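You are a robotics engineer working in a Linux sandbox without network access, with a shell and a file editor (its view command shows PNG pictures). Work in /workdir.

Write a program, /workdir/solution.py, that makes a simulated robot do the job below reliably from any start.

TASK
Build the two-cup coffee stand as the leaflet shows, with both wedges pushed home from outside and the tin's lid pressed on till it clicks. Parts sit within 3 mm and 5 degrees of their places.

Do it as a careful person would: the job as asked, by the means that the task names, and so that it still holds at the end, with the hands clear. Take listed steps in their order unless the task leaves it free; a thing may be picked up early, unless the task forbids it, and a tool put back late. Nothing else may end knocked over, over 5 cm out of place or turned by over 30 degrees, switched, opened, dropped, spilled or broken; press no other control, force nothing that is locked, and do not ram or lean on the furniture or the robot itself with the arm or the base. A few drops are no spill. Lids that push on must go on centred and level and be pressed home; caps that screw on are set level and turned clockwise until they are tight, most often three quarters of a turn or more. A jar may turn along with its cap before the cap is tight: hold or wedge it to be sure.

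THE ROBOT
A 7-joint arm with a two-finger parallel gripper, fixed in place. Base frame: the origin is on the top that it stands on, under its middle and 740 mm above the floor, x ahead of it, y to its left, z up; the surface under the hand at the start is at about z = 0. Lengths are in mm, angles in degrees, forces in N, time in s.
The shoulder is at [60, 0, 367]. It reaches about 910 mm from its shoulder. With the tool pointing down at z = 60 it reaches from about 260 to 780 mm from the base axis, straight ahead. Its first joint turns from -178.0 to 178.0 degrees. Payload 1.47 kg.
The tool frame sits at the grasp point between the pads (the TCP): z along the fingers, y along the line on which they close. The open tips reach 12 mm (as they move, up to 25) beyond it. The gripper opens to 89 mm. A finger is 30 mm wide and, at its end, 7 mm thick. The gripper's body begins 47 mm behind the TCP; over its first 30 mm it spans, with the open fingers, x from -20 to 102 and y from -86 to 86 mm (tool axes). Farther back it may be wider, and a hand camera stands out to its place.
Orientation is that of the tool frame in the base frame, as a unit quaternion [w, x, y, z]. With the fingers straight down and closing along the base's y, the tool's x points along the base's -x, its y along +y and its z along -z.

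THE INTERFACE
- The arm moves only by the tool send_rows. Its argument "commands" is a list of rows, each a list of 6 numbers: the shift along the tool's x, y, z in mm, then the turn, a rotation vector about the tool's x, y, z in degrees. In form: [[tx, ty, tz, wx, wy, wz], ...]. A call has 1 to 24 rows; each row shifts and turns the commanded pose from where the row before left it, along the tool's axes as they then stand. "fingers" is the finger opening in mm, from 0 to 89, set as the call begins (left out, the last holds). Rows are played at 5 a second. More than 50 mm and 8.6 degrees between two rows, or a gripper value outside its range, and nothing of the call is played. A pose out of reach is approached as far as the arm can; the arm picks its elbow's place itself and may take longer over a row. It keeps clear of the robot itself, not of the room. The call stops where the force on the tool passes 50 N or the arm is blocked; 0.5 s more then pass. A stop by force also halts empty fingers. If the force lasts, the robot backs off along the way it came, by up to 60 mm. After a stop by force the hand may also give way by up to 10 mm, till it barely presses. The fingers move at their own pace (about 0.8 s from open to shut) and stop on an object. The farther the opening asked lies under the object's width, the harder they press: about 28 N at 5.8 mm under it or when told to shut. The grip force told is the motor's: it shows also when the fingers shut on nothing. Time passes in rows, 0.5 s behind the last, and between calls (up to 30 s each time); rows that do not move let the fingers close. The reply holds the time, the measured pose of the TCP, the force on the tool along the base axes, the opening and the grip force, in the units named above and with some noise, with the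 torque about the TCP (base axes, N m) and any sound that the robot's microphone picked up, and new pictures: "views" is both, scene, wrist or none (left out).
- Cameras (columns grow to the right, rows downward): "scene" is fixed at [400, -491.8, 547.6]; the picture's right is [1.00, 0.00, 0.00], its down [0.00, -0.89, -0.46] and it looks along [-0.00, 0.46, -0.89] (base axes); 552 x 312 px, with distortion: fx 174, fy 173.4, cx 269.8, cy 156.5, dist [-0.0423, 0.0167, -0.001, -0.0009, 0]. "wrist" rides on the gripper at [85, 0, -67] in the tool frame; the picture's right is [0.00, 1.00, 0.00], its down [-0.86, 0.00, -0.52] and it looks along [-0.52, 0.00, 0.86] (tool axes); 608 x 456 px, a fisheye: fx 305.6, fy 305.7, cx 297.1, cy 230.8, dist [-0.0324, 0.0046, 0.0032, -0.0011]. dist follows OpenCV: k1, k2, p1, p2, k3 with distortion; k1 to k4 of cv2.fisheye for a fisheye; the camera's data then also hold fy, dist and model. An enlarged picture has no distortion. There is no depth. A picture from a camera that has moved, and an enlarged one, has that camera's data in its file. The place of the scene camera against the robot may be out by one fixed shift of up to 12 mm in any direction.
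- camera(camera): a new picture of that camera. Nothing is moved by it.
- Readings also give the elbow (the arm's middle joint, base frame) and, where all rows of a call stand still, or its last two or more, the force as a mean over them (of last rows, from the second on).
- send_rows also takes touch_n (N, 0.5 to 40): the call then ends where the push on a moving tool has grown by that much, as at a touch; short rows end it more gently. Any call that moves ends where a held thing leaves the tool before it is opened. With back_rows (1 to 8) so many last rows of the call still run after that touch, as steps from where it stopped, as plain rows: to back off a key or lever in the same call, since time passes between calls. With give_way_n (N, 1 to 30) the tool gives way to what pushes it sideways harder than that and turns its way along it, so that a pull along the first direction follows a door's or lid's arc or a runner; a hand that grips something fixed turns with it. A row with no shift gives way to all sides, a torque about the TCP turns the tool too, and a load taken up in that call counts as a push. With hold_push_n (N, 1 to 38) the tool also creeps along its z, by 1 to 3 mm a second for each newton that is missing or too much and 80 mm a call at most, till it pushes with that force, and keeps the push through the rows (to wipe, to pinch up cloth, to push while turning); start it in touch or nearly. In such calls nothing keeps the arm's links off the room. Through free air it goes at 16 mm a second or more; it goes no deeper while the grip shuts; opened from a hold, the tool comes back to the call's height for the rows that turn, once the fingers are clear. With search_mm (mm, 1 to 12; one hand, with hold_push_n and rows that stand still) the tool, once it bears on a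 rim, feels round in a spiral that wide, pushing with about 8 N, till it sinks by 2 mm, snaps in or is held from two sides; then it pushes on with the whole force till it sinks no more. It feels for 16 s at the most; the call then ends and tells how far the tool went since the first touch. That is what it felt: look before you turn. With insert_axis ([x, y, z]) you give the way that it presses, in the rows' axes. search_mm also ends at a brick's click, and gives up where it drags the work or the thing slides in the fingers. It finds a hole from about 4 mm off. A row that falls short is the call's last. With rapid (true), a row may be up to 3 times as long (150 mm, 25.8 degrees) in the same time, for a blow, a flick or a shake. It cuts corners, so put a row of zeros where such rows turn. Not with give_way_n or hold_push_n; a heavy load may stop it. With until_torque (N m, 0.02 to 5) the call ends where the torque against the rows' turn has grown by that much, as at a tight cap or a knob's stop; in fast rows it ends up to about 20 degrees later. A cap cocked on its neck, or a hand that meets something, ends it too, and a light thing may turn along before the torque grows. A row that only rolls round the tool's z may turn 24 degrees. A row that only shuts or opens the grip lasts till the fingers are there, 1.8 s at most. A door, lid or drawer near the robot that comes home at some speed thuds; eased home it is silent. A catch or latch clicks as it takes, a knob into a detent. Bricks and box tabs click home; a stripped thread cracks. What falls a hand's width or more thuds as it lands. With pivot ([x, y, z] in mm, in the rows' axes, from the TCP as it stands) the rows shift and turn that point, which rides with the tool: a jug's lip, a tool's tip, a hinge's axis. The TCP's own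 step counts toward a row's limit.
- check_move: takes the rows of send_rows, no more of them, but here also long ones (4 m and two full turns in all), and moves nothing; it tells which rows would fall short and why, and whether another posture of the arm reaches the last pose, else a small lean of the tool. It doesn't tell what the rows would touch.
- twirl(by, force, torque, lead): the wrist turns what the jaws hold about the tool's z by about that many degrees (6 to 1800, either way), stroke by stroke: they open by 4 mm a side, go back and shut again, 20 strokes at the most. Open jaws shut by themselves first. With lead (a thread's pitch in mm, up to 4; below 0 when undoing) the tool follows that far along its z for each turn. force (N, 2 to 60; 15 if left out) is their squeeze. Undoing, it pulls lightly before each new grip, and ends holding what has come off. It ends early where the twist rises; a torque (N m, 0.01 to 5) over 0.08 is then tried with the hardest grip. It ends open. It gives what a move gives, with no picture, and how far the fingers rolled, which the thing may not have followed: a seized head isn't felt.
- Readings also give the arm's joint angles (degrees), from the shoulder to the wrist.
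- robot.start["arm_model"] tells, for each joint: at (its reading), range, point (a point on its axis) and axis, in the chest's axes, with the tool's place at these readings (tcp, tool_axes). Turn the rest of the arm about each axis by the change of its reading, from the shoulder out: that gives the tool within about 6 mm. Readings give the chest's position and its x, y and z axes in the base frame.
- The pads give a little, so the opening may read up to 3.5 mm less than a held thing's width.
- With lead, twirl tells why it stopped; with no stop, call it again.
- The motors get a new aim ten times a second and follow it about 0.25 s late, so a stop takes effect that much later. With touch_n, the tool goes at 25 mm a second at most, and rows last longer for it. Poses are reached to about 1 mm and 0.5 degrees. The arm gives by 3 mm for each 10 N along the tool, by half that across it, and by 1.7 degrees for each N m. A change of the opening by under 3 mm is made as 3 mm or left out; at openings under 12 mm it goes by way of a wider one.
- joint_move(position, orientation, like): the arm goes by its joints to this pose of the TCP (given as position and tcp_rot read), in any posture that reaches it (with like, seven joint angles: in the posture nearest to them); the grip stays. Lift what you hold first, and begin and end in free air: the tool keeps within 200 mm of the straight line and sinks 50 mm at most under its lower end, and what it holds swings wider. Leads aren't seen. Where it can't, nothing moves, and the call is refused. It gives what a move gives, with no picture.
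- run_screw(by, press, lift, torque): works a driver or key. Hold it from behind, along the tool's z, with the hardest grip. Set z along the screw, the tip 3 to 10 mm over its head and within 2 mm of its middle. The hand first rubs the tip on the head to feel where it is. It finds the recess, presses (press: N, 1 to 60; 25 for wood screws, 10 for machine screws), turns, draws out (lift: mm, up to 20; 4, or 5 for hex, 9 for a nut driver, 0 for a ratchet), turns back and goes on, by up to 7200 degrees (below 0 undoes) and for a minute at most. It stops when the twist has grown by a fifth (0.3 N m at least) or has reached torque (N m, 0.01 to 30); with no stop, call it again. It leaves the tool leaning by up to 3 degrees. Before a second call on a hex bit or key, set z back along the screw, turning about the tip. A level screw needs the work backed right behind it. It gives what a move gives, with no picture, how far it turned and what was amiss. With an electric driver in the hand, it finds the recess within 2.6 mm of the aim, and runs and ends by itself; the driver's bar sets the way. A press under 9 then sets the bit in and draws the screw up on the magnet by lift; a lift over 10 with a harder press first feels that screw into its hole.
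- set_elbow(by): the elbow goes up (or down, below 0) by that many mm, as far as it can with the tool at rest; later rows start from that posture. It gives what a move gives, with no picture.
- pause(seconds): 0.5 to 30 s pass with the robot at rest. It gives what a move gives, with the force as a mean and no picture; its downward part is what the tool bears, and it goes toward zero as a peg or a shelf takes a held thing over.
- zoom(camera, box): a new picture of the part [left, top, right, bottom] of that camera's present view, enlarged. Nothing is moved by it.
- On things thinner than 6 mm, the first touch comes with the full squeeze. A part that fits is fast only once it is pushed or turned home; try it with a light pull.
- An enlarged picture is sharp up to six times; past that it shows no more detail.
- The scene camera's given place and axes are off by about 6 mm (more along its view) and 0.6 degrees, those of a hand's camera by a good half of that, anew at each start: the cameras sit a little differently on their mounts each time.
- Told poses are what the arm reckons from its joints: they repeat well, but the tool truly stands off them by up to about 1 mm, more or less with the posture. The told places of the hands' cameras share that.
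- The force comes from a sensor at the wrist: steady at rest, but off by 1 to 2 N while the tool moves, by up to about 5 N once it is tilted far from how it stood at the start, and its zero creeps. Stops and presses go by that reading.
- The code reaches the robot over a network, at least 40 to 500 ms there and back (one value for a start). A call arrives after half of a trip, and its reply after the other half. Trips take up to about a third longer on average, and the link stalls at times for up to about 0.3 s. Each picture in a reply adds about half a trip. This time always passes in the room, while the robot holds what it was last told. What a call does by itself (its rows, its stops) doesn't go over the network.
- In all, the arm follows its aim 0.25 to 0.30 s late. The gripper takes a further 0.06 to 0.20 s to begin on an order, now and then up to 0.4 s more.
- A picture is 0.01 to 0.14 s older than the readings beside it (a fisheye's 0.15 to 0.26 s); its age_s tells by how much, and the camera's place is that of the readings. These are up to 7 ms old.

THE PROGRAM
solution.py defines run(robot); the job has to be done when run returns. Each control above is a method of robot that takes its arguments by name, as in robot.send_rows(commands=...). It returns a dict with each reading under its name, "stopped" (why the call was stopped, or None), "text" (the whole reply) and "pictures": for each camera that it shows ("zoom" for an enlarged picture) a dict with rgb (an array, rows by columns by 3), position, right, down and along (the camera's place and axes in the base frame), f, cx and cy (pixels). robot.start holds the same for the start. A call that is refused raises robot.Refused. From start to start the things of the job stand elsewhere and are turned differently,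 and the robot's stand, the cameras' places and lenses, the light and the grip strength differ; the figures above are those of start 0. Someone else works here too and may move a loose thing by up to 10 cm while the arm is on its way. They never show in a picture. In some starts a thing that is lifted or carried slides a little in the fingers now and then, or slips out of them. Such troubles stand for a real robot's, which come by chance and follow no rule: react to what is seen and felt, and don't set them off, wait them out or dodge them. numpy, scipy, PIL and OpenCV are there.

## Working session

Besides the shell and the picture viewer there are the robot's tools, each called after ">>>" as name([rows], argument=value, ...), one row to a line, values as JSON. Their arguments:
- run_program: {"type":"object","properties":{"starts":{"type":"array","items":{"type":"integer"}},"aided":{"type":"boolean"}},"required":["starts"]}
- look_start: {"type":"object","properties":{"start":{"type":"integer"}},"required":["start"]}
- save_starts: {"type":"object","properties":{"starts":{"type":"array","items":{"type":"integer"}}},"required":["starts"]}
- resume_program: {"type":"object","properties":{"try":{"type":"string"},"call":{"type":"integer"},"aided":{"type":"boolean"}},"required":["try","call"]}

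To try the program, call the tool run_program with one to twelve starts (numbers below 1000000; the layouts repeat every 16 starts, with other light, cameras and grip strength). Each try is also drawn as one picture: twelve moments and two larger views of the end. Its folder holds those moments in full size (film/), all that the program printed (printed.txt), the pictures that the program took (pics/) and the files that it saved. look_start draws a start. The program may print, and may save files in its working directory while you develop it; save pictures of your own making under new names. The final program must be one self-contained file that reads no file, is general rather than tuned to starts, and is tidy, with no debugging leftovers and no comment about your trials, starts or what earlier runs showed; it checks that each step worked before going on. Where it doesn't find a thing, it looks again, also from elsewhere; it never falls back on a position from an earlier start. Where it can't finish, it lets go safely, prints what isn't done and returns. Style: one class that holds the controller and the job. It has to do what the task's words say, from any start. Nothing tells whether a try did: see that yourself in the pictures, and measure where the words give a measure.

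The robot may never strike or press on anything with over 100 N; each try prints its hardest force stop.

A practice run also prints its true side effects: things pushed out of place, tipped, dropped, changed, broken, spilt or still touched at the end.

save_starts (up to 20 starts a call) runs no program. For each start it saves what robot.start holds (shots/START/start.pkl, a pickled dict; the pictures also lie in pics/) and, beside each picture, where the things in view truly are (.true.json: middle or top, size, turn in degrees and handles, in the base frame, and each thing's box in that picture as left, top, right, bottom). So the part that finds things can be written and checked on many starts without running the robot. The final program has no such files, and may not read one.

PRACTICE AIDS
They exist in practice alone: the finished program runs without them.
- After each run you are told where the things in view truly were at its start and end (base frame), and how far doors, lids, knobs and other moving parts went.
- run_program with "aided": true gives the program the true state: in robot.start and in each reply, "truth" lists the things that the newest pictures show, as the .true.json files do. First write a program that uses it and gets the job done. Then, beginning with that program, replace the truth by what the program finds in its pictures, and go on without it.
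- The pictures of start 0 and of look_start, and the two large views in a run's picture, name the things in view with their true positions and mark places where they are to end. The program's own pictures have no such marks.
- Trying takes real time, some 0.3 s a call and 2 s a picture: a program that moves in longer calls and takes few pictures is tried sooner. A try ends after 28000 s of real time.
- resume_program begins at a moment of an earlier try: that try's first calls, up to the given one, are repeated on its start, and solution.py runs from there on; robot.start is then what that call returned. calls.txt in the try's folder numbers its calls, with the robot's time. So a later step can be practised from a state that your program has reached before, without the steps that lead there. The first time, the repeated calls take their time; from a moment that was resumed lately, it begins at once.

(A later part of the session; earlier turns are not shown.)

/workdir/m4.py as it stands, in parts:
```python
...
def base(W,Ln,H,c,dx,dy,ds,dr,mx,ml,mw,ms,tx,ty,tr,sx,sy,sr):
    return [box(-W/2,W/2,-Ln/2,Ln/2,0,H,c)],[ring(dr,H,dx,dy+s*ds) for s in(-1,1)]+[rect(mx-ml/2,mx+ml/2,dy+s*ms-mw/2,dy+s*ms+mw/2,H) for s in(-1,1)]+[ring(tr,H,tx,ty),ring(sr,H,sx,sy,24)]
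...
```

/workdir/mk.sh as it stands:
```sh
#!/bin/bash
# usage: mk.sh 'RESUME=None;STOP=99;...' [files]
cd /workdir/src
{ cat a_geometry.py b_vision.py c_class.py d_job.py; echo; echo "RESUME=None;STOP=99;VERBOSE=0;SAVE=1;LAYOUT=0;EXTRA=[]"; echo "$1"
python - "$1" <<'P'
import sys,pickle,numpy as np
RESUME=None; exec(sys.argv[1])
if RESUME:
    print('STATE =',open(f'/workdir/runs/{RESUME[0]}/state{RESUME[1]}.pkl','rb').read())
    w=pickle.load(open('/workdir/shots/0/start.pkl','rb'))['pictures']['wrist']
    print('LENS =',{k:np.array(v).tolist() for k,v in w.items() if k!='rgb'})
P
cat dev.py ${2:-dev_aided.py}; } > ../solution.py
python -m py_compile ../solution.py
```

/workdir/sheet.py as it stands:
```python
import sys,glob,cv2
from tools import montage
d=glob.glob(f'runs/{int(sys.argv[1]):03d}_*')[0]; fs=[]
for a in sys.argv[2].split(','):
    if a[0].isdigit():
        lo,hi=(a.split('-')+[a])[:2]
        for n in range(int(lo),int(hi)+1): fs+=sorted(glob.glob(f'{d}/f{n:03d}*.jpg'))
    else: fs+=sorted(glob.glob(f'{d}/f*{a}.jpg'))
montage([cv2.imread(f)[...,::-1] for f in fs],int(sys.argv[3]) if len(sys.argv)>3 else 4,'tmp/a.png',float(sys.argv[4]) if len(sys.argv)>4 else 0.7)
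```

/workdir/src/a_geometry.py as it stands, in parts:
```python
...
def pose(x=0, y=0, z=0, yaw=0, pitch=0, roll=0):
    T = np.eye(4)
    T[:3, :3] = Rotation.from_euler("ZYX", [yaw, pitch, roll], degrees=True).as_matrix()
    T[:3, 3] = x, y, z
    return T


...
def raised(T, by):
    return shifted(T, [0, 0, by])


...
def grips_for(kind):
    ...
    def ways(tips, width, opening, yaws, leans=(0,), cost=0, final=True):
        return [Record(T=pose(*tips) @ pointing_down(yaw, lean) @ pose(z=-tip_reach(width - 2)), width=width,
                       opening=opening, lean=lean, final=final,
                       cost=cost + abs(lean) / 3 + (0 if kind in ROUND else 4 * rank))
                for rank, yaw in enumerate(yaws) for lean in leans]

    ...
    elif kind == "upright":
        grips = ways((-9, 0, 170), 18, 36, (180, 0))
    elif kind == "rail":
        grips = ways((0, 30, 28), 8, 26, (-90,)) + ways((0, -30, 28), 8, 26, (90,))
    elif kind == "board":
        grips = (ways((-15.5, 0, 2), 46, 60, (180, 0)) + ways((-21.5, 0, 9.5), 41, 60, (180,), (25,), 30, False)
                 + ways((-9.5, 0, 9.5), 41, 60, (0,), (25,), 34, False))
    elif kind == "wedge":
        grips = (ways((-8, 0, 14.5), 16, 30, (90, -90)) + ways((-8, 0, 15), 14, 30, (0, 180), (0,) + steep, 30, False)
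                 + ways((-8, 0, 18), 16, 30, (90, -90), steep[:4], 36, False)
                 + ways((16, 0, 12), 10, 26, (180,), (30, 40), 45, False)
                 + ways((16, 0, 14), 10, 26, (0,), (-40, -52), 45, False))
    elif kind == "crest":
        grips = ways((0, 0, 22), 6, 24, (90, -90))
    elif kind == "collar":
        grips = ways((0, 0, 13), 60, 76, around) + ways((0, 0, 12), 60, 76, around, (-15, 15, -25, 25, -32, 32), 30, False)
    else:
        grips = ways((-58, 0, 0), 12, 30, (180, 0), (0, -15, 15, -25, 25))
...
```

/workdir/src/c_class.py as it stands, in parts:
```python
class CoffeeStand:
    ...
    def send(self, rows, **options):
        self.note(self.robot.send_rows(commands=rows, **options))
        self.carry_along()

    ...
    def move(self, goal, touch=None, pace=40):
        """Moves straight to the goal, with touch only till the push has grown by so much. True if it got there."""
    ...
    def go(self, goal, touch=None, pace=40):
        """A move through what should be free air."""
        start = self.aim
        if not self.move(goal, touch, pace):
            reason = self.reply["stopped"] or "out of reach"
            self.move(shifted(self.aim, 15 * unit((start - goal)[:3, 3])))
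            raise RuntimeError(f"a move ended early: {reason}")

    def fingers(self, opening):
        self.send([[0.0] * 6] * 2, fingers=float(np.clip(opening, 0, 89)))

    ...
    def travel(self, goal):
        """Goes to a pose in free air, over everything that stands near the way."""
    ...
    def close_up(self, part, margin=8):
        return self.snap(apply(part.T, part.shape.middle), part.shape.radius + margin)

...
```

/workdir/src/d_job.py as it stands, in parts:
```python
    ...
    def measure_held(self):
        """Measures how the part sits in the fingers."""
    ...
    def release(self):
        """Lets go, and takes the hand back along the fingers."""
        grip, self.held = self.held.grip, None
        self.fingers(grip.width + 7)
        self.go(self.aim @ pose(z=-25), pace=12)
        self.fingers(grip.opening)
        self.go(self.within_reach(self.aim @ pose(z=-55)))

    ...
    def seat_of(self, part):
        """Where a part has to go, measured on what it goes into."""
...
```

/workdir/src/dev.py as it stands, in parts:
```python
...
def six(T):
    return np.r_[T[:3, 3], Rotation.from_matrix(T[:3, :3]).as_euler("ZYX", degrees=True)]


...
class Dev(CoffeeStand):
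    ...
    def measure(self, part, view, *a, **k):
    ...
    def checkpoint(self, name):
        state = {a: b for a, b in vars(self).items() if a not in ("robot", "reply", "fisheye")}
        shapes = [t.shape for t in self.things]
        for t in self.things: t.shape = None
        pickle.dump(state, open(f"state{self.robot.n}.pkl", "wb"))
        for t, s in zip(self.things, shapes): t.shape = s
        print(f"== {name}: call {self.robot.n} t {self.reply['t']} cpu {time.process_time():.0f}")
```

```bash
cd /workdir && cut -c1-230 runs/018_start0/printed.txt | sed 's/stopped in row \([0-9]*\): the force on the tool changed by as much as was asked; t/TOUCH\1/' | head -90
```

```text
   #424 t607.2 send_ {'fingers': 59.7} p[296.1, -215.8, 296.3] F[0.0, -0.2, 0.0] w59.7/0.0 q[-40, -28, -2, 148, -2, 59, -41]  
== 12 wedge: call 424 t 607.2 cpu 0
 grip wedge #1 lean 0 yaw -131 spin 0 room 16.0
   #425 t608.8 send_ {'fingers': 30.0} p[296.1, -215.8, 296.3] F[-0.1, -0.3, -0.1] w29.6/0.1 q[-40, -28, -2, 148, -2, 59, -41]  
   #426 t611.2 joint {} p[313.4, -495.1, 290.7] F[-0.1, -0.4, 0.4] w29.6/0.0 q[-62, 18, -1, 100, 0, 62, -112]  
   #427 t613.1 send_ {} p[313.7, -494.9, 124.5] F[0.0, -0.2, 0.0] w29.6/0.2 q[-62, 32, -1, 108, 1, 39, -113]  
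 v92 wedge ok 0.90 at [ 320.19 -500.24   -0.25  -40.96   -0.2     0.  ] d [ 0.08  0.51 -0.   -0.   -0.   -0.18] (0.1s)
   #430 t616.9 send_ {'touch_n': 4} p[314.0, -495.2, 64.8] F[0.3, -0.2, 0.3] w29.6/0.1 q[-62, 40, -1, 107, 1, 33, -113]  
   #431 t618.9 send_ {'touch_n': 4} p[314.1, -495.2, 39.4] F[-0.1, -0.3, 0.1] w29.6/0.1 q[-62, 44, -1, 106, 1, 30, -113]  
 v93 wedge ok 0.87 at [ 319.82 -500.32   -0.25  -40.59   -0.2     0.  ] d [-0.23 -0.31  0.    0.    0.    0.37] (0.0s)
   #433 t620.6 send_ {'fingers': 0.0} p[314.0, -495.1, 39.3] F[0.0, -0.3, 0.2] w16.0/27.8 q[-62, 44, -1, 106, 1, 30, -113]  
   #434 t621.9 send_ {} p[314.0, -495.2, 51.9] F[-0.1, -0.1, -0.1] w16.0/27.8 q[-62, 42, -1, 107, 1, 31, -113]  
   #435 t623.4 send_ {} p[314.2, -495.0, 111.5] F[-0.1, 0.1, 0.0] w16.0/27.8 q[-62, 34, -1, 108, 1, 38, -113]  
   #436 t625.4 send_ {} p[313.8, -495.0, 304.9] F[0.1, -0.2, -0.1] w16.0/27.2 q[-62, 17, -2, 98, 1, 64, -112]  
   #437 t628.2 joint {} p[328.4, -52.6, 304.6] F[-0.1, 0.0, 0.2] w16.0/28.1 q[-11, -40, 0, 155, 0, 65, -11]  
   #438 t629.4 send_ {} p[328.6, -53.0, 303.4] F[-0.1, -0.3, 0.1] w16.0/28.1 q[-11, -40, 0, 155, 0, 64, -11]  
 v94 held wedge ok 0.77 at [328.69 -61.06 264.23 -89.97  -0.06   0.16] d [ 0.14 -0.4  -0.02 -0.   -0.02  0.07] (0.1s)
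   #440 t632.7 send_ {'touch_n': 4} p[328.0, -52.8, 254.5] F[0.3, 0.0, 0.1] w16.0/28.7 q[-11, -36, 0, 161, 0, 54, -11]  
 v95 upright ok 0.87 at [ 336.7  -115.23   27.22    0.11    0.26   -0.06] d [ 0.11 -0.02  0.   -0.   -0.    0.01] (0.0s)
 v96 held wedge ok 0.81 at [328.33 -60.85 215.62 -89.89  -0.01  -0.39] d [ 0.44 -0.3  -0.01  0.05 -0.08  0.55] (0.1s)
   #443 t634.7 send_ {'touch_n': 4} p[327.7, -54.2, 242.5] F[0.0, -0.2, 0.0] w16.0/27.8 q[-11, -34, -1, 162, -1, 52, -11]  
   #444 t638.2 send_ {'touch_n': 5} p[327.9, -78.6, 243.4] F[0.1, 1.8, 0.9] w16.0/27.7 q[-13, -33, -4, 161, -2, 51, -14]  
   #445 t639.5 send_ {'fingers': 23.0} p[327.6, -78.5, 242.1] F[0.1, 0.1, 0.1] w23.2/0.9 q[-13, -33, -4, 161, -2, 51, -14]  
   #446 t641.1 send_ {} p[327.5, -79.3, 267.5] F[-0.1, -0.4, 0.0] w22.8/0.1 q[-13, -36, -4, 159, -2, 57, -14]  
   #447 t642.4 send_ {'fingers': 30.0} p[327.5, -79.3, 267.4] F[-0.1, -0.3, -0.1] w30.0/0.1 q[-13, -36, -4, 159, -2, 57, -14]  
   #448 t643.7 send_ {} p[327.4, -79.1, 322.5] F[0.1, -0.3, -0.1] w30.0/0.0 q[-13, -39, -3, 152, -2, 68, -14]  
 v97 wedge MISS 0.40 at [328.34 -85.41 202.58 -90.74  -0.41  -0.22] d [-1.66  0.01 -0.14  0.03 -0.35 -0.86] (0.1s)
   #450 t645.7 send_ {'fingers': 76.0} p[327.4, -79.1, 322.3] F[0.1, -0.2, 0.0] w76.4/0.1 q[-13, -39, -3, 152, -2, 67, -14]  
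   #451 t647.0 send_ {} p[328.2, -99.2, 263.2] F[0.1, -0.1, 0.2] w76.4/0.1 q[-14, -33, -6, 158, -4, 56, -17]  
   #452 t649.1 send_ {'touch_n': 4} p[329.1, -99.5, 237.7] F[-0.1, 0.0, 0.6] w76.4/0.0 q[-14, -30, -6, 160, -4, 50, -17] TOUCH2h 
   #453 t650.2 send_ {} p[328.5, -99.2, 252.4] F[0.2, -0.2, 0.1] w76.4/0.1 q[-14, -32, -6, 159, -4, 53, -17]  
Traceback (most recent call last):
  File "solution.py", line 1146, in run
    try: d.build()
         ~~~~~~~^^
  File "solution.py", line 1135, in build
    else: self.install(kind, place)
          ~~~~~~~~~~~~^^^^^^^^^^^^^
  File "solution.py", line 979, in install
    (self.put_wedge if kind == "wedge" else self.put)(part, grip)
    ~~~~~~~~~~~~~~~~~~~~~~~~~~~~~~~~~~~~~~~~~~~~~~~~~^^^^^^^^^^^^
  File "solution.py", line 957, in put_wedge
    self.go(behind, touch=4)
    ~~~~~~~^^^^^^^^^^^^^^^^^
  File "solution.py", line 524, in go
    raise RuntimeError(f"a move ended early: {reason}")
RuntimeError: a move ended early: TOUCH2he commanded pose now lies on the row's line, as far along as the tool got
```

```bash
cd /workdir && python sheet.py 18 92-97 3 1
```

```text
(no output)
```

View /workdir/tmp/a.png

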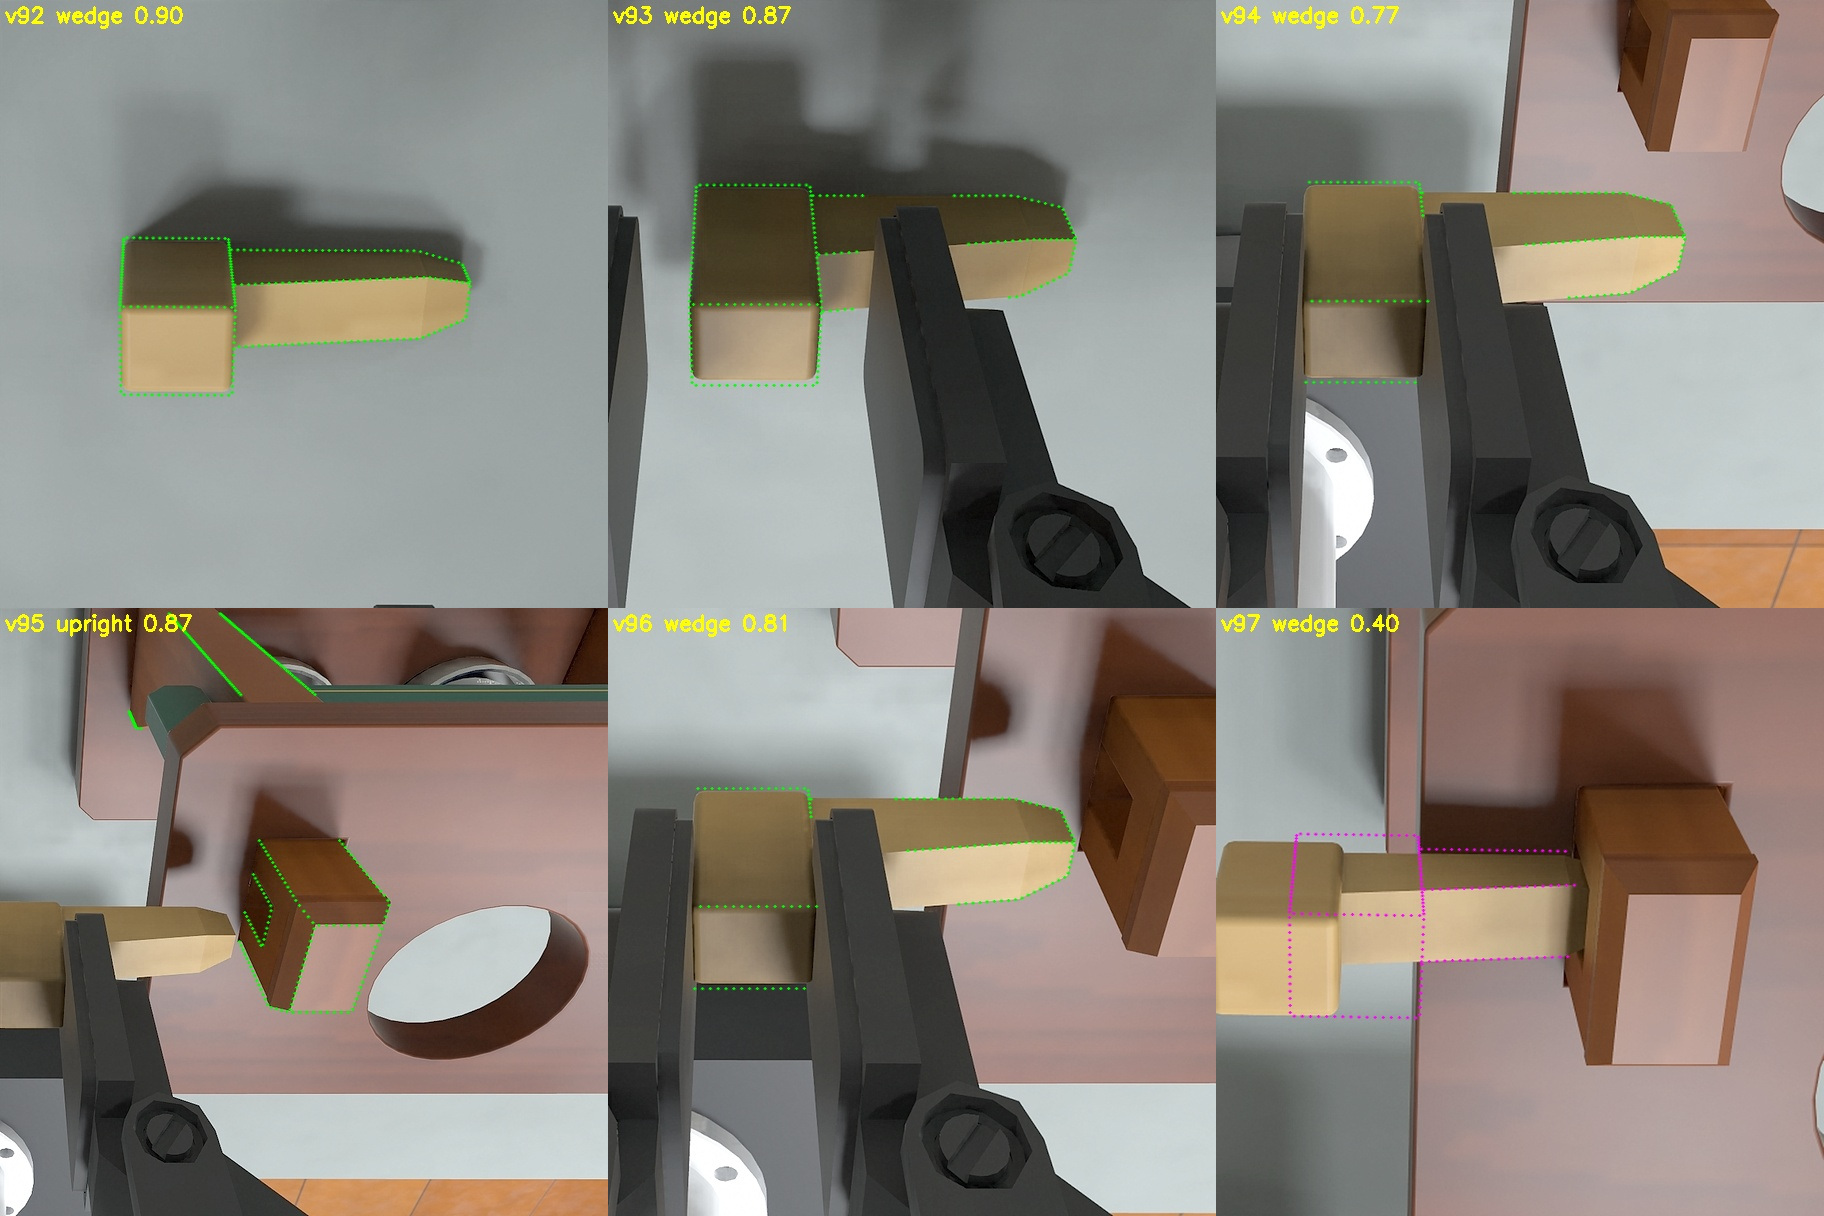

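```bash
cd /workdir && cat > src/dev_x1.py <<'E'

def put_wedge(self, part, grip):
    seat = self.base.T @ part.place
    self.travel(seat @ pose(-44, 0, 60) @ inv(self.held.T))
    self.measure_held()
    self.go(seat @ pose(-44, 0, 12) @ inv(self.held.T), touch=4)
    seat = self.seat_of(part)
    self.measure_held()
    self.go(seat @ pose(-42, 0, 0.7) @ inv(self.held.T), touch=4)
    self.checkpoint("wedge before")
    for back in (36, 32, 28, 24, 20, 16, 13):
        self.move(seat @ pose(-back, 0, 0.3) @ inv(self.held.T), touch=8, pace=2)
        self.send([[0.] * 6] * 4)
        print(back, self.reply["mean force"])
    self.measure_held()
    self.held = None
    self.fingers(20)
    self.measure(part, self.close_up(part, 20), spread=(2, 2, 1, 1, 1, 2))
    self.go(raised(self.aim, 6), pace=2)
    self.measure(part, self.close_up(part, 20), spread=(2, 2, 1, 1, 1, 2))
    self.go(raised(self.aim, 20), pace=2)
    self.measure(part, self.close_up(part, 20), spread=(2, 2, 1, 1, 1, 2))
    self.robot.pause(seconds=3)
    self.measure(part, self.close_up(part, 20), spread=(2, 2, 1, 1, 1, 2))
Dev.put_wedge = put_wedge
E
./mk.sh 'STOP=13;RESUME=("016_start0",423);VERBOSE=1' "dev_aided.py dev_x1.py"
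cat > log.sh <<'E'
#!/bin/bash
cut -c1-${2:-230} /workdir/runs/$(printf %03d $1)_*/printed.txt | sed 's/stopped in row \([0-9]*\): the force on the tool changed by as much as was asked; th\?/TOUCH\1/'
E
chmod +x log.sh
```

```text
(no output)
```

>>> resume_program(try="016_start0", call=423)

```text
start 0: the program ran to its end; ended at 668 s after 44 calls; force stops 0; side effects: none; picture: runs/019_start0/film.png
truly, at the start (base frame, mm): drip dish middle [319.0, -499.0, 8.0], turned -92.0 degrees; enamel cup middle [89.0, -437.0, 29.0], turned -98.0 degrees; stand upright middle [440.0, 195.0, 116.0], turned -90.0 degrees; locking wedge middle [166.0, -117.0, 12.0], turned -71.0 degrees; brass collar middle [174.0, -677.0, 11.0], turned -53.0 degrees; flannel coffee sock middle [433.0, -542.0, 72.0], turned -90.0 degrees; drip dish middle [320.0, -595.0, 8.0], turned -90.0 degrees; enamel cup middle [221.0, -531.0, 29.0], turned -107.0 degrees; stand upright middle [440.0, 130.0, 116.0], turned -90.0 degrees; locking wedge middle [204.0, -253.0, 12.0], turned 97.0 degrees; brass collar middle [359.0, -718.0, 11.0], turned -63.0 degrees; flannel coffee sock middle [433.0, -628.0, 72.0], turned -90.0 degrees; name rail middle [375.0, 95.0, 36.0], turned -90.0 degrees; stand top board middle [226.0, 75.0, 7.0], turned -103.0 degrees; painted crest middle [445.0, 55.0, 42.0], turned -90.0 degrees; wooden coffee scoop middle [448.0, -17.0, 62.0], turned -90.0 degrees
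truly, at the end (base frame, mm): drip dish middle [298.0, -170.0, 32.0], turned 30.0 degrees; enamel cup middle [287.0, -171.0, 57.0], turned -90.0 degrees; stand upright middle [337.0, -115.0, 120.0], turned -90.0 degrees; locking wedge middle [328.0, -88.0, 217.0], turned -90.0 degrees; flannel coffee sock middle [433.0, -542.0, 72.0], turned -90.0 degrees; drip dish middle [298.0, -261.0, 32.0], turned -91.0 degrees; stand upright middle [337.0, -315.0, 120.0], turned -90.0 degrees; locking wedge middle [119.0, -550.0, 12.0], turned 97.0 degrees; brass collar middle [359.0, -718.0, 11.0], turned -63.0 degrees; flannel coffee sock middle [433.0, -628.0, 72.0], turned -90.0 degrees; name rail middle [353.0, -215.0, 164.0], turned -90.0 degrees; stand top board middle [312.0, -215.0, 195.0], turned -90.0 degrees; painted crest middle [445.0, 55.0, 42.0], turned -90.0 degrees; wooden coffee scoop middle [357.0, -377.0, 66.0], turned -90.0 degrees; small coffee tin middle [290.0, -377.0, 51.0], turned -61.0 degrees; coffee tin lid middle [290.0, -377.0, 90.0], turned 0.0 degrees

32 [0.06, -0.2, -0.03]
   #448 t642.3 send_ {'touch_n': 8} p[328.2, -67.8, 241.9] F[0.0, -0.2, 0.1] w16.0/27.7 q[-12, -33, -2, 161, -2, 52, -12]  
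   #449 t643.8 send_ {} p[328.1, -67.7, 241.8] F[0.0, -0.2, 0.1] w16.0/27.4 q[-12, -33, -2, 161, -2, 52, -12]  
28 [0.06, -0.16, 0.11]
   #450 t645.1 send_ {'touch_n': 8} p[328.0, -71.4, 242.1] F[-0.4, 0.3, 0.8] w16.0/27.4 q[-12, -32, -3, 161, -2, 52, -13]  
   #451 t646.6 send_ {} p[328.0, -71.3, 242.1] F[-0.2, 0.4, 0.8] w16.0/27.5 q[-12, -32, -2, 161, -2, 52, -13]  
24 [-0.24, 0.35, 0.83]
   #452 t648.1 send_ {'touch_n': 8} p[328.0, -75.5, 242.5] F[0.1, 0.4, 0.7] w16.0/27.9 q[-13, -32, -3, 161, -2, 52, -14]  
   #453 t649.6 send_ {} p[328.0, -75.5, 242.5] F[0.1, 0.4, 0.7] w16.0/27.7 q[-13, -32, -3, 161, -2, 52, -14]  
20 [0.08, 0.4, 0.69]
   #454 t650.9 send_ {'touch_n': 8} p[328.2, -79.2, 242.8] F[0.0, 2.8, 0.6] w16.0/27.6 q[-13, -32, -4, 161, -2, 52, -14]  
   #455 t652.4 send_ {} p[328.2, -79.3, 242.8] F[0.0, 2.7, 0.6] w16.0/27.7 q[-13, -32, -4, 161, -2, 52, -14]  
16 [0.06, 2.66, 0.63]
   #456 t653.7 send_ {'touch_n': 8} p[328.2, -81.3, 242.7] F[-0.2, 6.5, 2.6] w16.0/28.5 q[-13, -32, -4, 160, -2, 52, -15]  
   #457 t655.2 send_ {} p[328.3, -81.4, 242.7] F[-0.3, 6.3, 2.5] w16.0/27.4 q[-13, -32, -4, 160, -3, 52, -15]  
13 [-0.23, 6.33, 2.46]
 v97 held wedge ok 0.97 at [325.77 -89.25 200.58 -89.89   0.32  -3.5 ] d [-1.75  3.26 -0.15 -0.06  0.02  3.32] (0.1s)
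   #459 t657.7 send_ {'fingers': 20.0} p[328.2, -80.9, 242.8] F[0.2, 0.8, 0.0] w19.9/0.1 q[-13, -32, -4, 160, -2, 52, -15]  
 v98 wedge ok 0.99 at [325.4  -86.66 200.23 -90.21   0.11  -3.44] d [-2.59 -0.34 -0.39  0.06 -0.19 -0.34] (0.1s)
   #461 t659.8 send_ {} p[327.7, -82.5, 248.2] F[-0.3, 0.7, -0.2] w19.9/0.5 q[-13, -33, -4, 160, -3, 53, -14]  
 v99 wedge ok 0.73 at [320.24 -88.2  200.39 -89.7    0.56  -3.53] d [ 1.56 -5.15 -0.14 -0.09  0.42  0.54] (0.1s)
   #463 t663.0 send_ {} p[328.3, -82.7, 268.2] F[0.3, -0.1, 0.0] w19.9/0.1 q[-13, -35, -4, 158, -3, 57, -14]  
 v100 wedge ok 0.52 at [322.31 -93.65 200.23 -90.21   0.62  -3.51] d [ 5.46  2.04  0.02  0.03  0.09 -0.51] (0.1s)
   #465 t667.0 pause {} p[328.3, -82.7, 268.1] F[0.4, -0.1, -0.1] w19.9/0.0 q[-13, -35, -4, 158, -3, 57, -14]  
 v101 wedge ok 0.57 at [322.35 -93.76 200.22 -90.35   0.65  -3.54] d [ 0.11  0.04 -0.01 -0.03  0.04 -0.13] (0.1s)
   #467 t668.4 send_ {'fingers': 19.9} p[328.3, -82.7, 268.1] F[0.4, 0.1, 0.0] w19.9/0.0 q[-13, -35, -4, 158, -3, 57, -14]  
== end: call 467 t 668.4 cpu 1
```

```bash
cd /workdir && ./log.sh 19 | tail -n +20; python sheet.py 19 97-101 3 0.8
```

```text
 v96 held wedge ok 0.92 at [329.22 -60.27 216.76 -89.85   0.25   1.19] d [ 1.04 -1.21  0.19  0.23 -0.16 -1.22] (0.1s)
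   #443 t634.7 send_ {'touch_n': 4} p[328.1, -53.7, 242.3] F[-0.1, -0.1, 0.0] w16.0/27.6 q[-11, -34, 0, 162, -1, 52, -11]  
== wedge before: call 443 t 634.7 cpu 1
   #444 t636.4 send_ {'touch_n': 8} p[328.1, -60.1, 242.3] F[0.0, 0.0, 0.2] w16.0/27.7 q[-11, -33, -1, 162, -1, 52, -12]  
   #445 t637.9 send_ {} p[328.0, -60.0, 242.2] F[0.0, -0.1, 0.3] w16.0/28.3 q[-11, -33, -1, 162, -1, 52, -12]  
36 [0.03, -0.08, 0.24]
   #446 t639.3 send_ {'touch_n': 8} p[328.0, -64.3, 242.0] F[0.0, -0.2, 0.0] w16.0/28.3 q[-12, -33, -2, 161, -2, 52, -12]  
   #447 t640.8 send_ {} p[328.0, -64.2, 242.0] F[0.0, -0.2, 0.0] w16.0/28.1 q[-12, -33, -2, 161, -2, 52, -12]  
32 [0.06, -0.2, -0.03]
   #448 t642.3 send_ {'touch_n': 8} p[328.2, -67.8, 241.9] F[0.0, -0.2, 0.1] w16.0/27.7 q[-12, -33, -2, 161, -2, 52, -12]  
   #449 t643.8 send_ {} p[328.1, -67.7, 241.8] F[0.0, -0.2, 0.1] w16.0/27.4 q[-12, -33, -2, 161, -2, 52, -12]  
28 [0.06, -0.16, 0.11]
   #450 t645.1 send_ {'touch_n': 8} p[328.0, -71.4, 242.1] F[-0.4, 0.3, 0.8] w16.0/27.4 q[-12, -32, -3, 161, -2, 52, -13]  
   #451 t646.6 send_ {} p[328.0, -71.3, 242.1] F[-0.2, 0.4, 0.8] w16.0/27.5 q[-12, -32, -2, 161, -2, 52, -13]  
24 [-0.24, 0.35, 0.83]
   #452 t648.1 send_ {'touch_n': 8} p[328.0, -75.5, 242.5] F[0.1, 0.4, 0.7] w16.0/27.9 q[-13, -32, -3, 161, -2, 52, -14]  
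   #453 t649.6 send_ {} p[328.0, -75.5, 242.5] F[0.1, 0.4, 0.7] w16.0/27.7 q[-13, -32, -3, 161, -2, 52, -14]  
20 [0.08, 0.4, 0.69]
   #454 t650.9 send_ {'touch_n': 8} p[328.2, -79.2, 242.8] F[0.0, 2.8, 0.6] w16.0/27.6 q[-13, -32, -4, 161, -2, 52, -14]  
   #455 t652.4 send_ {} p[328.2, -79.3, 242.8] F[0.0, 2.7, 0.6] w16.0/27.7 q[-13, -32, -4, 161, -2, 52, -14]  
16 [0.06, 2.66, 0.63]
   #456 t653.7 send_ {'touch_n': 8} p[328.2, -81.3, 242.7] F[-0.2, 6.5, 2.6] w16.0/28.5 q[-13, -32, -4, 160, -2, 52, -15]  
   #457 t655.2 send_ {} p[328.3, -81.4, 242.7] F[-0.3, 6.3, 2.5] w16.0/27.4 q[-13, -32, -4, 160, -3, 52, -15]  
13 [-0.23, 6.33, 2.46]
 v97 held wedge ok 0.97 at [325.77 -89.25 200.58 -89.89   0.32  -3.5 ] d [-1.75  3.26 -0.15 -0.06  0.02  3.32] (0.1s)
   #459 t657.7 send_ {'fingers': 20.0} p[328.2, -80.9, 242.8] F[0.2, 0.8, 0.0] w19.9/0.1 q[-13, -32, -4, 160, -2, 52, -15]  
 v98 wedge ok 0.99 at [325.4  -86.66 200.23 -90.21   0.11  -3.44] d [-2.59 -0.34 -0.39  0.06 -0.19 -0.34] (0.1s)
   #461 t659.8 send_ {} p[327.7, -82.5, 248.2] F[-0.3, 0.7, -0.2] w19.9/0.5 q[-13, -33, -4, 160, -3, 53, -14]  
 v99 wedge ok 0.73 at [320.24 -88.2  200.39 -89.7    0.56  -3.53] d [ 1.56 -5.15 -0.14 -0.09  0.42  0.54] (0.1s)
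   #463 t663.0 send_ {} p[328.3, -82.7, 268.2] F[0.3, -0.1, 0.0] w19.9/0.1 q[-13, -35, -4, 158, -3, 57, -14]  
 v100 wedge ok 0.52 at [322.31 -93.65 200.23 -90.21   0.62  -3.51] d [ 5.46  2.04  0.02  0.03  0.09 -0.51] (0.1s)
   #465 t667.0 pause {} p[328.3, -82.7, 268.1] F[0.4, -0.1, -0.1] w19.9/0.0 q[-13, -35, -4, 158, -3, 57, -14]  
 v101 wedge ok 0.57 at [322.35 -93.76 200.22 -90.35   0.65  -3.54] d [ 0.11  0.04 -0.01 -0.03  0.04 -0.13] (0.1s)
   #467 t668.4 send_ {'fingers': 19.9} p[328.3, -82.7, 268.1] F[0.4, 0.1, 0.0] w19.9/0.0 q[-13, -35, -4, 158, -3, 57, -14]  
== end: call 467 t 668.4 cpu 1
```

View /workdir/tmp/a.png

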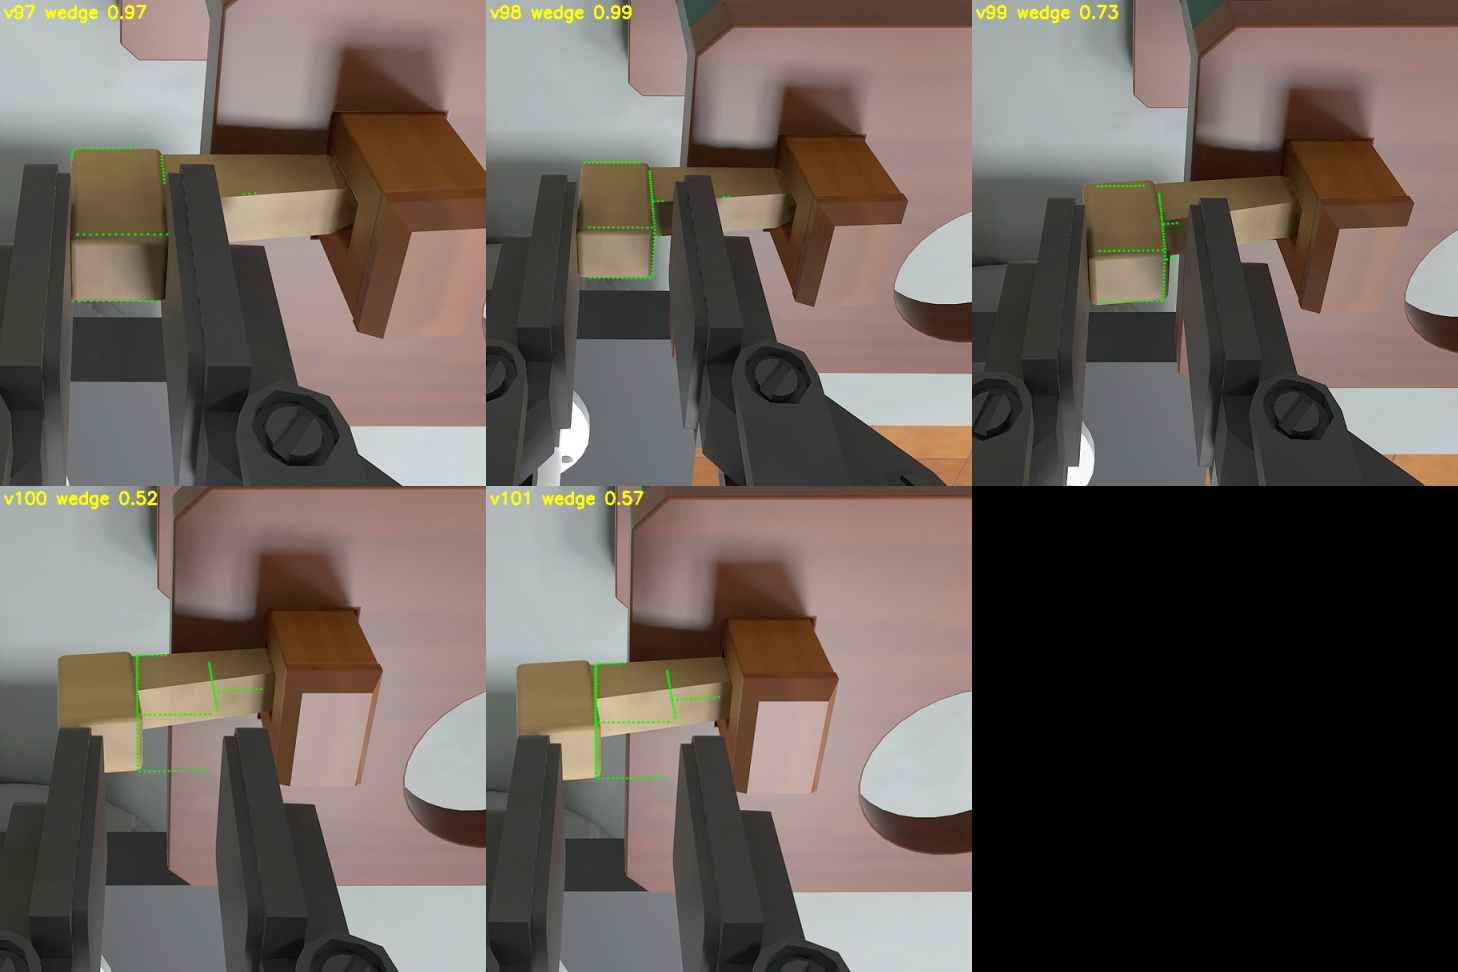

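```bash
cd /workdir && python - <<'E'
s=open('src/a_geometry.py').read()
s=s.replace("""(ways((-8, 0, 14.5), 16, 30, (90, -90)) + ways((-8, 0, 15), 14, 30, (0, 180), (0,) + steep, 30, False)
                 + ways((-8, 0, 18), 16, 30, (90, -90), steep[:4], 36, False)""",
"""(ways((-17, 0, 3), 14, 30, (180, 0)) + ways((-8, 0, 15), 14, 30, (0, 180), (0,) + steep, 30, False)
                 + ways((-8, 0, 14.5), 16, 30, (90, -90), (0,), 30, False)
                 + ways((-8, 0, 18), 16, 30, (90, -90), steep[:4], 36, False)""")
open('src/a_geometry.py','w').write(s)
E
cat > src/dev_x1.py <<'E'

def put_wedge(self, part, grip):
    seat = self.base.T @ part.place
    self.travel(seat @ pose(-44, 0, 60) @ inv(self.held.T))
    self.measure_held()
    self.go(seat @ pose(-44, 0, 12) @ inv(self.held.T), touch=4)
    seat = self.seat_of(part)
    self.measure_held()
    self.go(seat @ pose(-42, 0, 0.7) @ inv(self.held.T), touch=4)
    self.checkpoint("wedge before")
    self.move(seat @ pose(-22, 0, 0.3) @ inv(self.held.T), touch=8, pace=2)
    for back in range(20, -12, -2):
        self.move(seat @ pose(-back, 0, 0.3) @ inv(self.held.T))
        print(back, six(inv(seat) @ part.T), self.reply["moment"])
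        if self.reply.get("heard") or norm(self.force) > 40: break
    self.measure_held()
    self.release()
    self.measure(part, self.close_up(part, 20), spread=(2, 2, 1, 1, 1, 2))
Dev.put_wedge = put_wedge
E
./mk.sh 'STOP=14;RESUME=("016_start0",423);VERBOSE=1' "dev_aided.py dev_x1.py"
```

```text
(no output)
```

>>> resume_program(try="016_start0", call=423)

```text
start 0: the program ran to its end; ended at 724 s after 87 calls; force stops 0; side effects: none; picture: runs/020_start0/film.png
truly, at the start (base frame, mm): drip dish middle [319.0, -499.0, 8.0], turned -92.0 degrees; enamel cup middle [89.0, -437.0, 29.0], turned -98.0 degrees; stand upright middle [440.0, 195.0, 116.0], turned -90.0 degrees; locking wedge middle [166.0, -117.0, 12.0], turned -71.0 degrees; brass collar middle [174.0, -677.0, 11.0], turned -53.0 degrees; flannel coffee sock middle [433.0, -542.0, 72.0], turned -90.0 degrees; drip dish middle [320.0, -595.0, 8.0], turned -90.0 degrees; enamel cup middle [221.0, -531.0, 29.0], turned -107.0 degrees; stand upright middle [440.0, 130.0, 116.0], turned -90.0 degrees; locking wedge middle [204.0, -253.0, 12.0], turned 97.0 degrees; brass collar middle [359.0, -718.0, 11.0], turned -63.0 degrees; flannel coffee sock middle [433.0, -628.0, 72.0], turned -90.0 degrees; name rail middle [375.0, 95.0, 36.0], turned -90.0 degrees; stand top board middle [226.0, 75.0, 7.0], turned -103.0 degrees; painted crest middle [445.0, 55.0, 42.0], turned -90.0 degrees; wooden coffee scoop middle [448.0, -17.0, 62.0], turned -90.0 degrees
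truly, at the end (base frame, mm): drip dish middle [298.0, -168.0, 32.0], turned 31.0 degrees; enamel cup middle [287.0, -169.0, 57.0], turned -89.0 degrees; stand upright middle [336.0, -113.0, 120.0], turned -89.0 degrees; locking wedge middle [327.0, -96.0, 217.0], turned -89.0 degrees; brass collar middle [174.0, -677.0, 11.0], turned -53.0 degrees; flannel coffee sock middle [433.0, -542.0, 72.0], turned -90.0 degrees; drip dish middle [299.0, -259.0, 32.0], turned -90.0 degrees; enamel cup middle [287.0, -260.0, 57.0], turned -89.0 degrees; stand upright middle [338.0, -312.0, 120.0], turned -90.0 degrees; locking wedge middle [329.0, -328.0, 216.0], turned 90.0 degrees; brass collar middle [359.0, -718.0, 11.0], turned -63.0 degrees; flannel coffee sock middle [433.0, -628.0, 72.0], turned -90.0 degrees; name rail middle [354.0, -213.0, 164.0], turned -89.0 degrees; stand top board middle [313.0, -213.0, 195.0], turned -89.0 degrees; painted crest middle [445.0, 55.0, 42.0], turned -90.0 degrees; wooden coffee scoop middle [359.0, -374.0, 66.0], turned -90.0 degrees
-2, 46, 39]  
8 [-11.07  -0.02   0.55   0.04   0.51  -0.22] [-0.2, 0.03, 0.03]
   #495 t707.2 send_ {} p[328.4, -355.7, 235.1] F[-0.3, -7.6, -1.8] w14.1/27.5 q[-55, 2, 3, 131, -2, 46, 39]  
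6 [-9.67  0.32  0.45 -0.12  0.51 -0.22] [-0.2, -0.02, -0.01]
   #496 t708.4 send_ {} p[328.5, -353.7, 235.2] F[-0.2, -8.2, -1.0] w14.1/27.6 q[-55, 2, 3, 132, -2, 46, 40]  
4 [-7.71  0.18  0.52 -0.12  0.59 -0.31] [-0.16, 0.01, 0.0]
   #497 t709.5 send_ {} p[328.7, -351.3, 235.5] F[0.1, -7.5, -2.1] w14.1/27.9 q[-55, 1, 3, 132, -2, 46, 40]  
2 [-5.31  0.07  0.82 -0.13  0.59 -0.14] [-0.23, 0.01, -0.01]
   #498 t710.6 send_ {} p[328.4, -349.2, 235.2] F[0.1, -8.1, -1.3] w14.1/27.8 q[-55, 1, 3, 132, -2, 46, 40]  
0 [-3.21  0.28  0.52 -0.12  0.59 -0.31] [-0.2, -0.01, -0.01]
   #499 t711.7 send_ {} p[328.8, -347.8, 235.1] F[-1.1, -8.1, -0.8] w14.1/27.6 q[-55, 1, 3, 132, -2, 46, 40]  
-2 [-1.77 -0.07  0.45 -0.12  0.51 -0.22] [-0.17, 0.01, 0.04]
   #500 t712.8 send_ {} p[328.8, -345.4, 235.1] F[0.0, -8.3, -1.3] w14.1/27.4 q[-55, 0, 3, 133, -2, 46, 40]  
-4 [ 0.59 -0.11  0.42 -0.12  0.59 -0.31] [-0.17, -0.01, -0.01]
   #501 t713.9 send_ {} p[328.5, -343.0, 235.1] F[0.5, -7.2, -1.8] w14.1/28.1 q[-55, 0, 3, 133, -2, 46, 40]  
-6 [ 2.99  0.28  0.41 -0.13  0.59 -0.14] [-0.21, 0.03, -0.02]
   #502 t715.1 send_ {} p[328.6, -342.2, 235.3] F[0.2, -7.8, -0.8] w14.1/27.8 q[-55, 0, 3, 133, -2, 46, 40]  
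-8 [ 3.79  0.1   0.62 -0.12  0.59 -0.31] [-0.21, 0.01, -0.01]
   #503 t716.2 send_ {} p[328.7, -339.8, 235.1] F[0.2, -7.9, -0.7] w14.1/28.0 q[-55, 0, 4, 134, -2, 45, 40]  
-10 [ 6.19 -0.    0.42 -0.12  0.59 -0.31] [-0.21, -0.01, -0.01]
 v104 held wedge ok 1.00 at [ 328.46 -319.4   203.14   89.78   -0.4     0.4 ] d [-0.33  0.21 -0.   -0.01  0.    0.96] (0.1s)
   #505 t718.6 send_ {'fingers': 21.0} p[328.9, -340.1, 235.2] F[-0.3, -0.2, 0.0] w20.7/0.0 q[-55, 0, 4, 134, -2, 45, 41]  
   #506 t720.1 send_ {} p[329.6, -336.0, 259.7] F[-0.2, -0.2, -0.2] w20.7/0.0 q[-54, -3, 3, 132, -1, 50, 40]  
   #507 t721.4 send_ {'fingers': 30.0} p[329.7, -336.0, 259.6] F[-0.1, -0.3, -0.2] w30.0/0.0 q[-54, -3, 4, 132, -2, 50, 41]  
   #508 t722.7 send_ {} p[330.1, -335.4, 314.7] F[-0.2, -0.1, -0.3] w30.0/0.1 q[-54, -7, 3, 127, -1, 60, 40]  
 v105 wedge ok 0.57 at [ 328.78 -323.18  203.2    90.1    -0.3     0.1 ] d [-3.78 -0.33  0.09 -0.29  0.1   0.32] (0.1s)
   #510 t724.2 send_ {'fingers': 30.0} p[330.1, -335.4, 314.5] F[-0.3, -0.2, -0.3] w30.0/0.1 q[-54, -7, 3, 127, -1, 60, 40]  
== end: call 510 t 724.2 cpu 2
```

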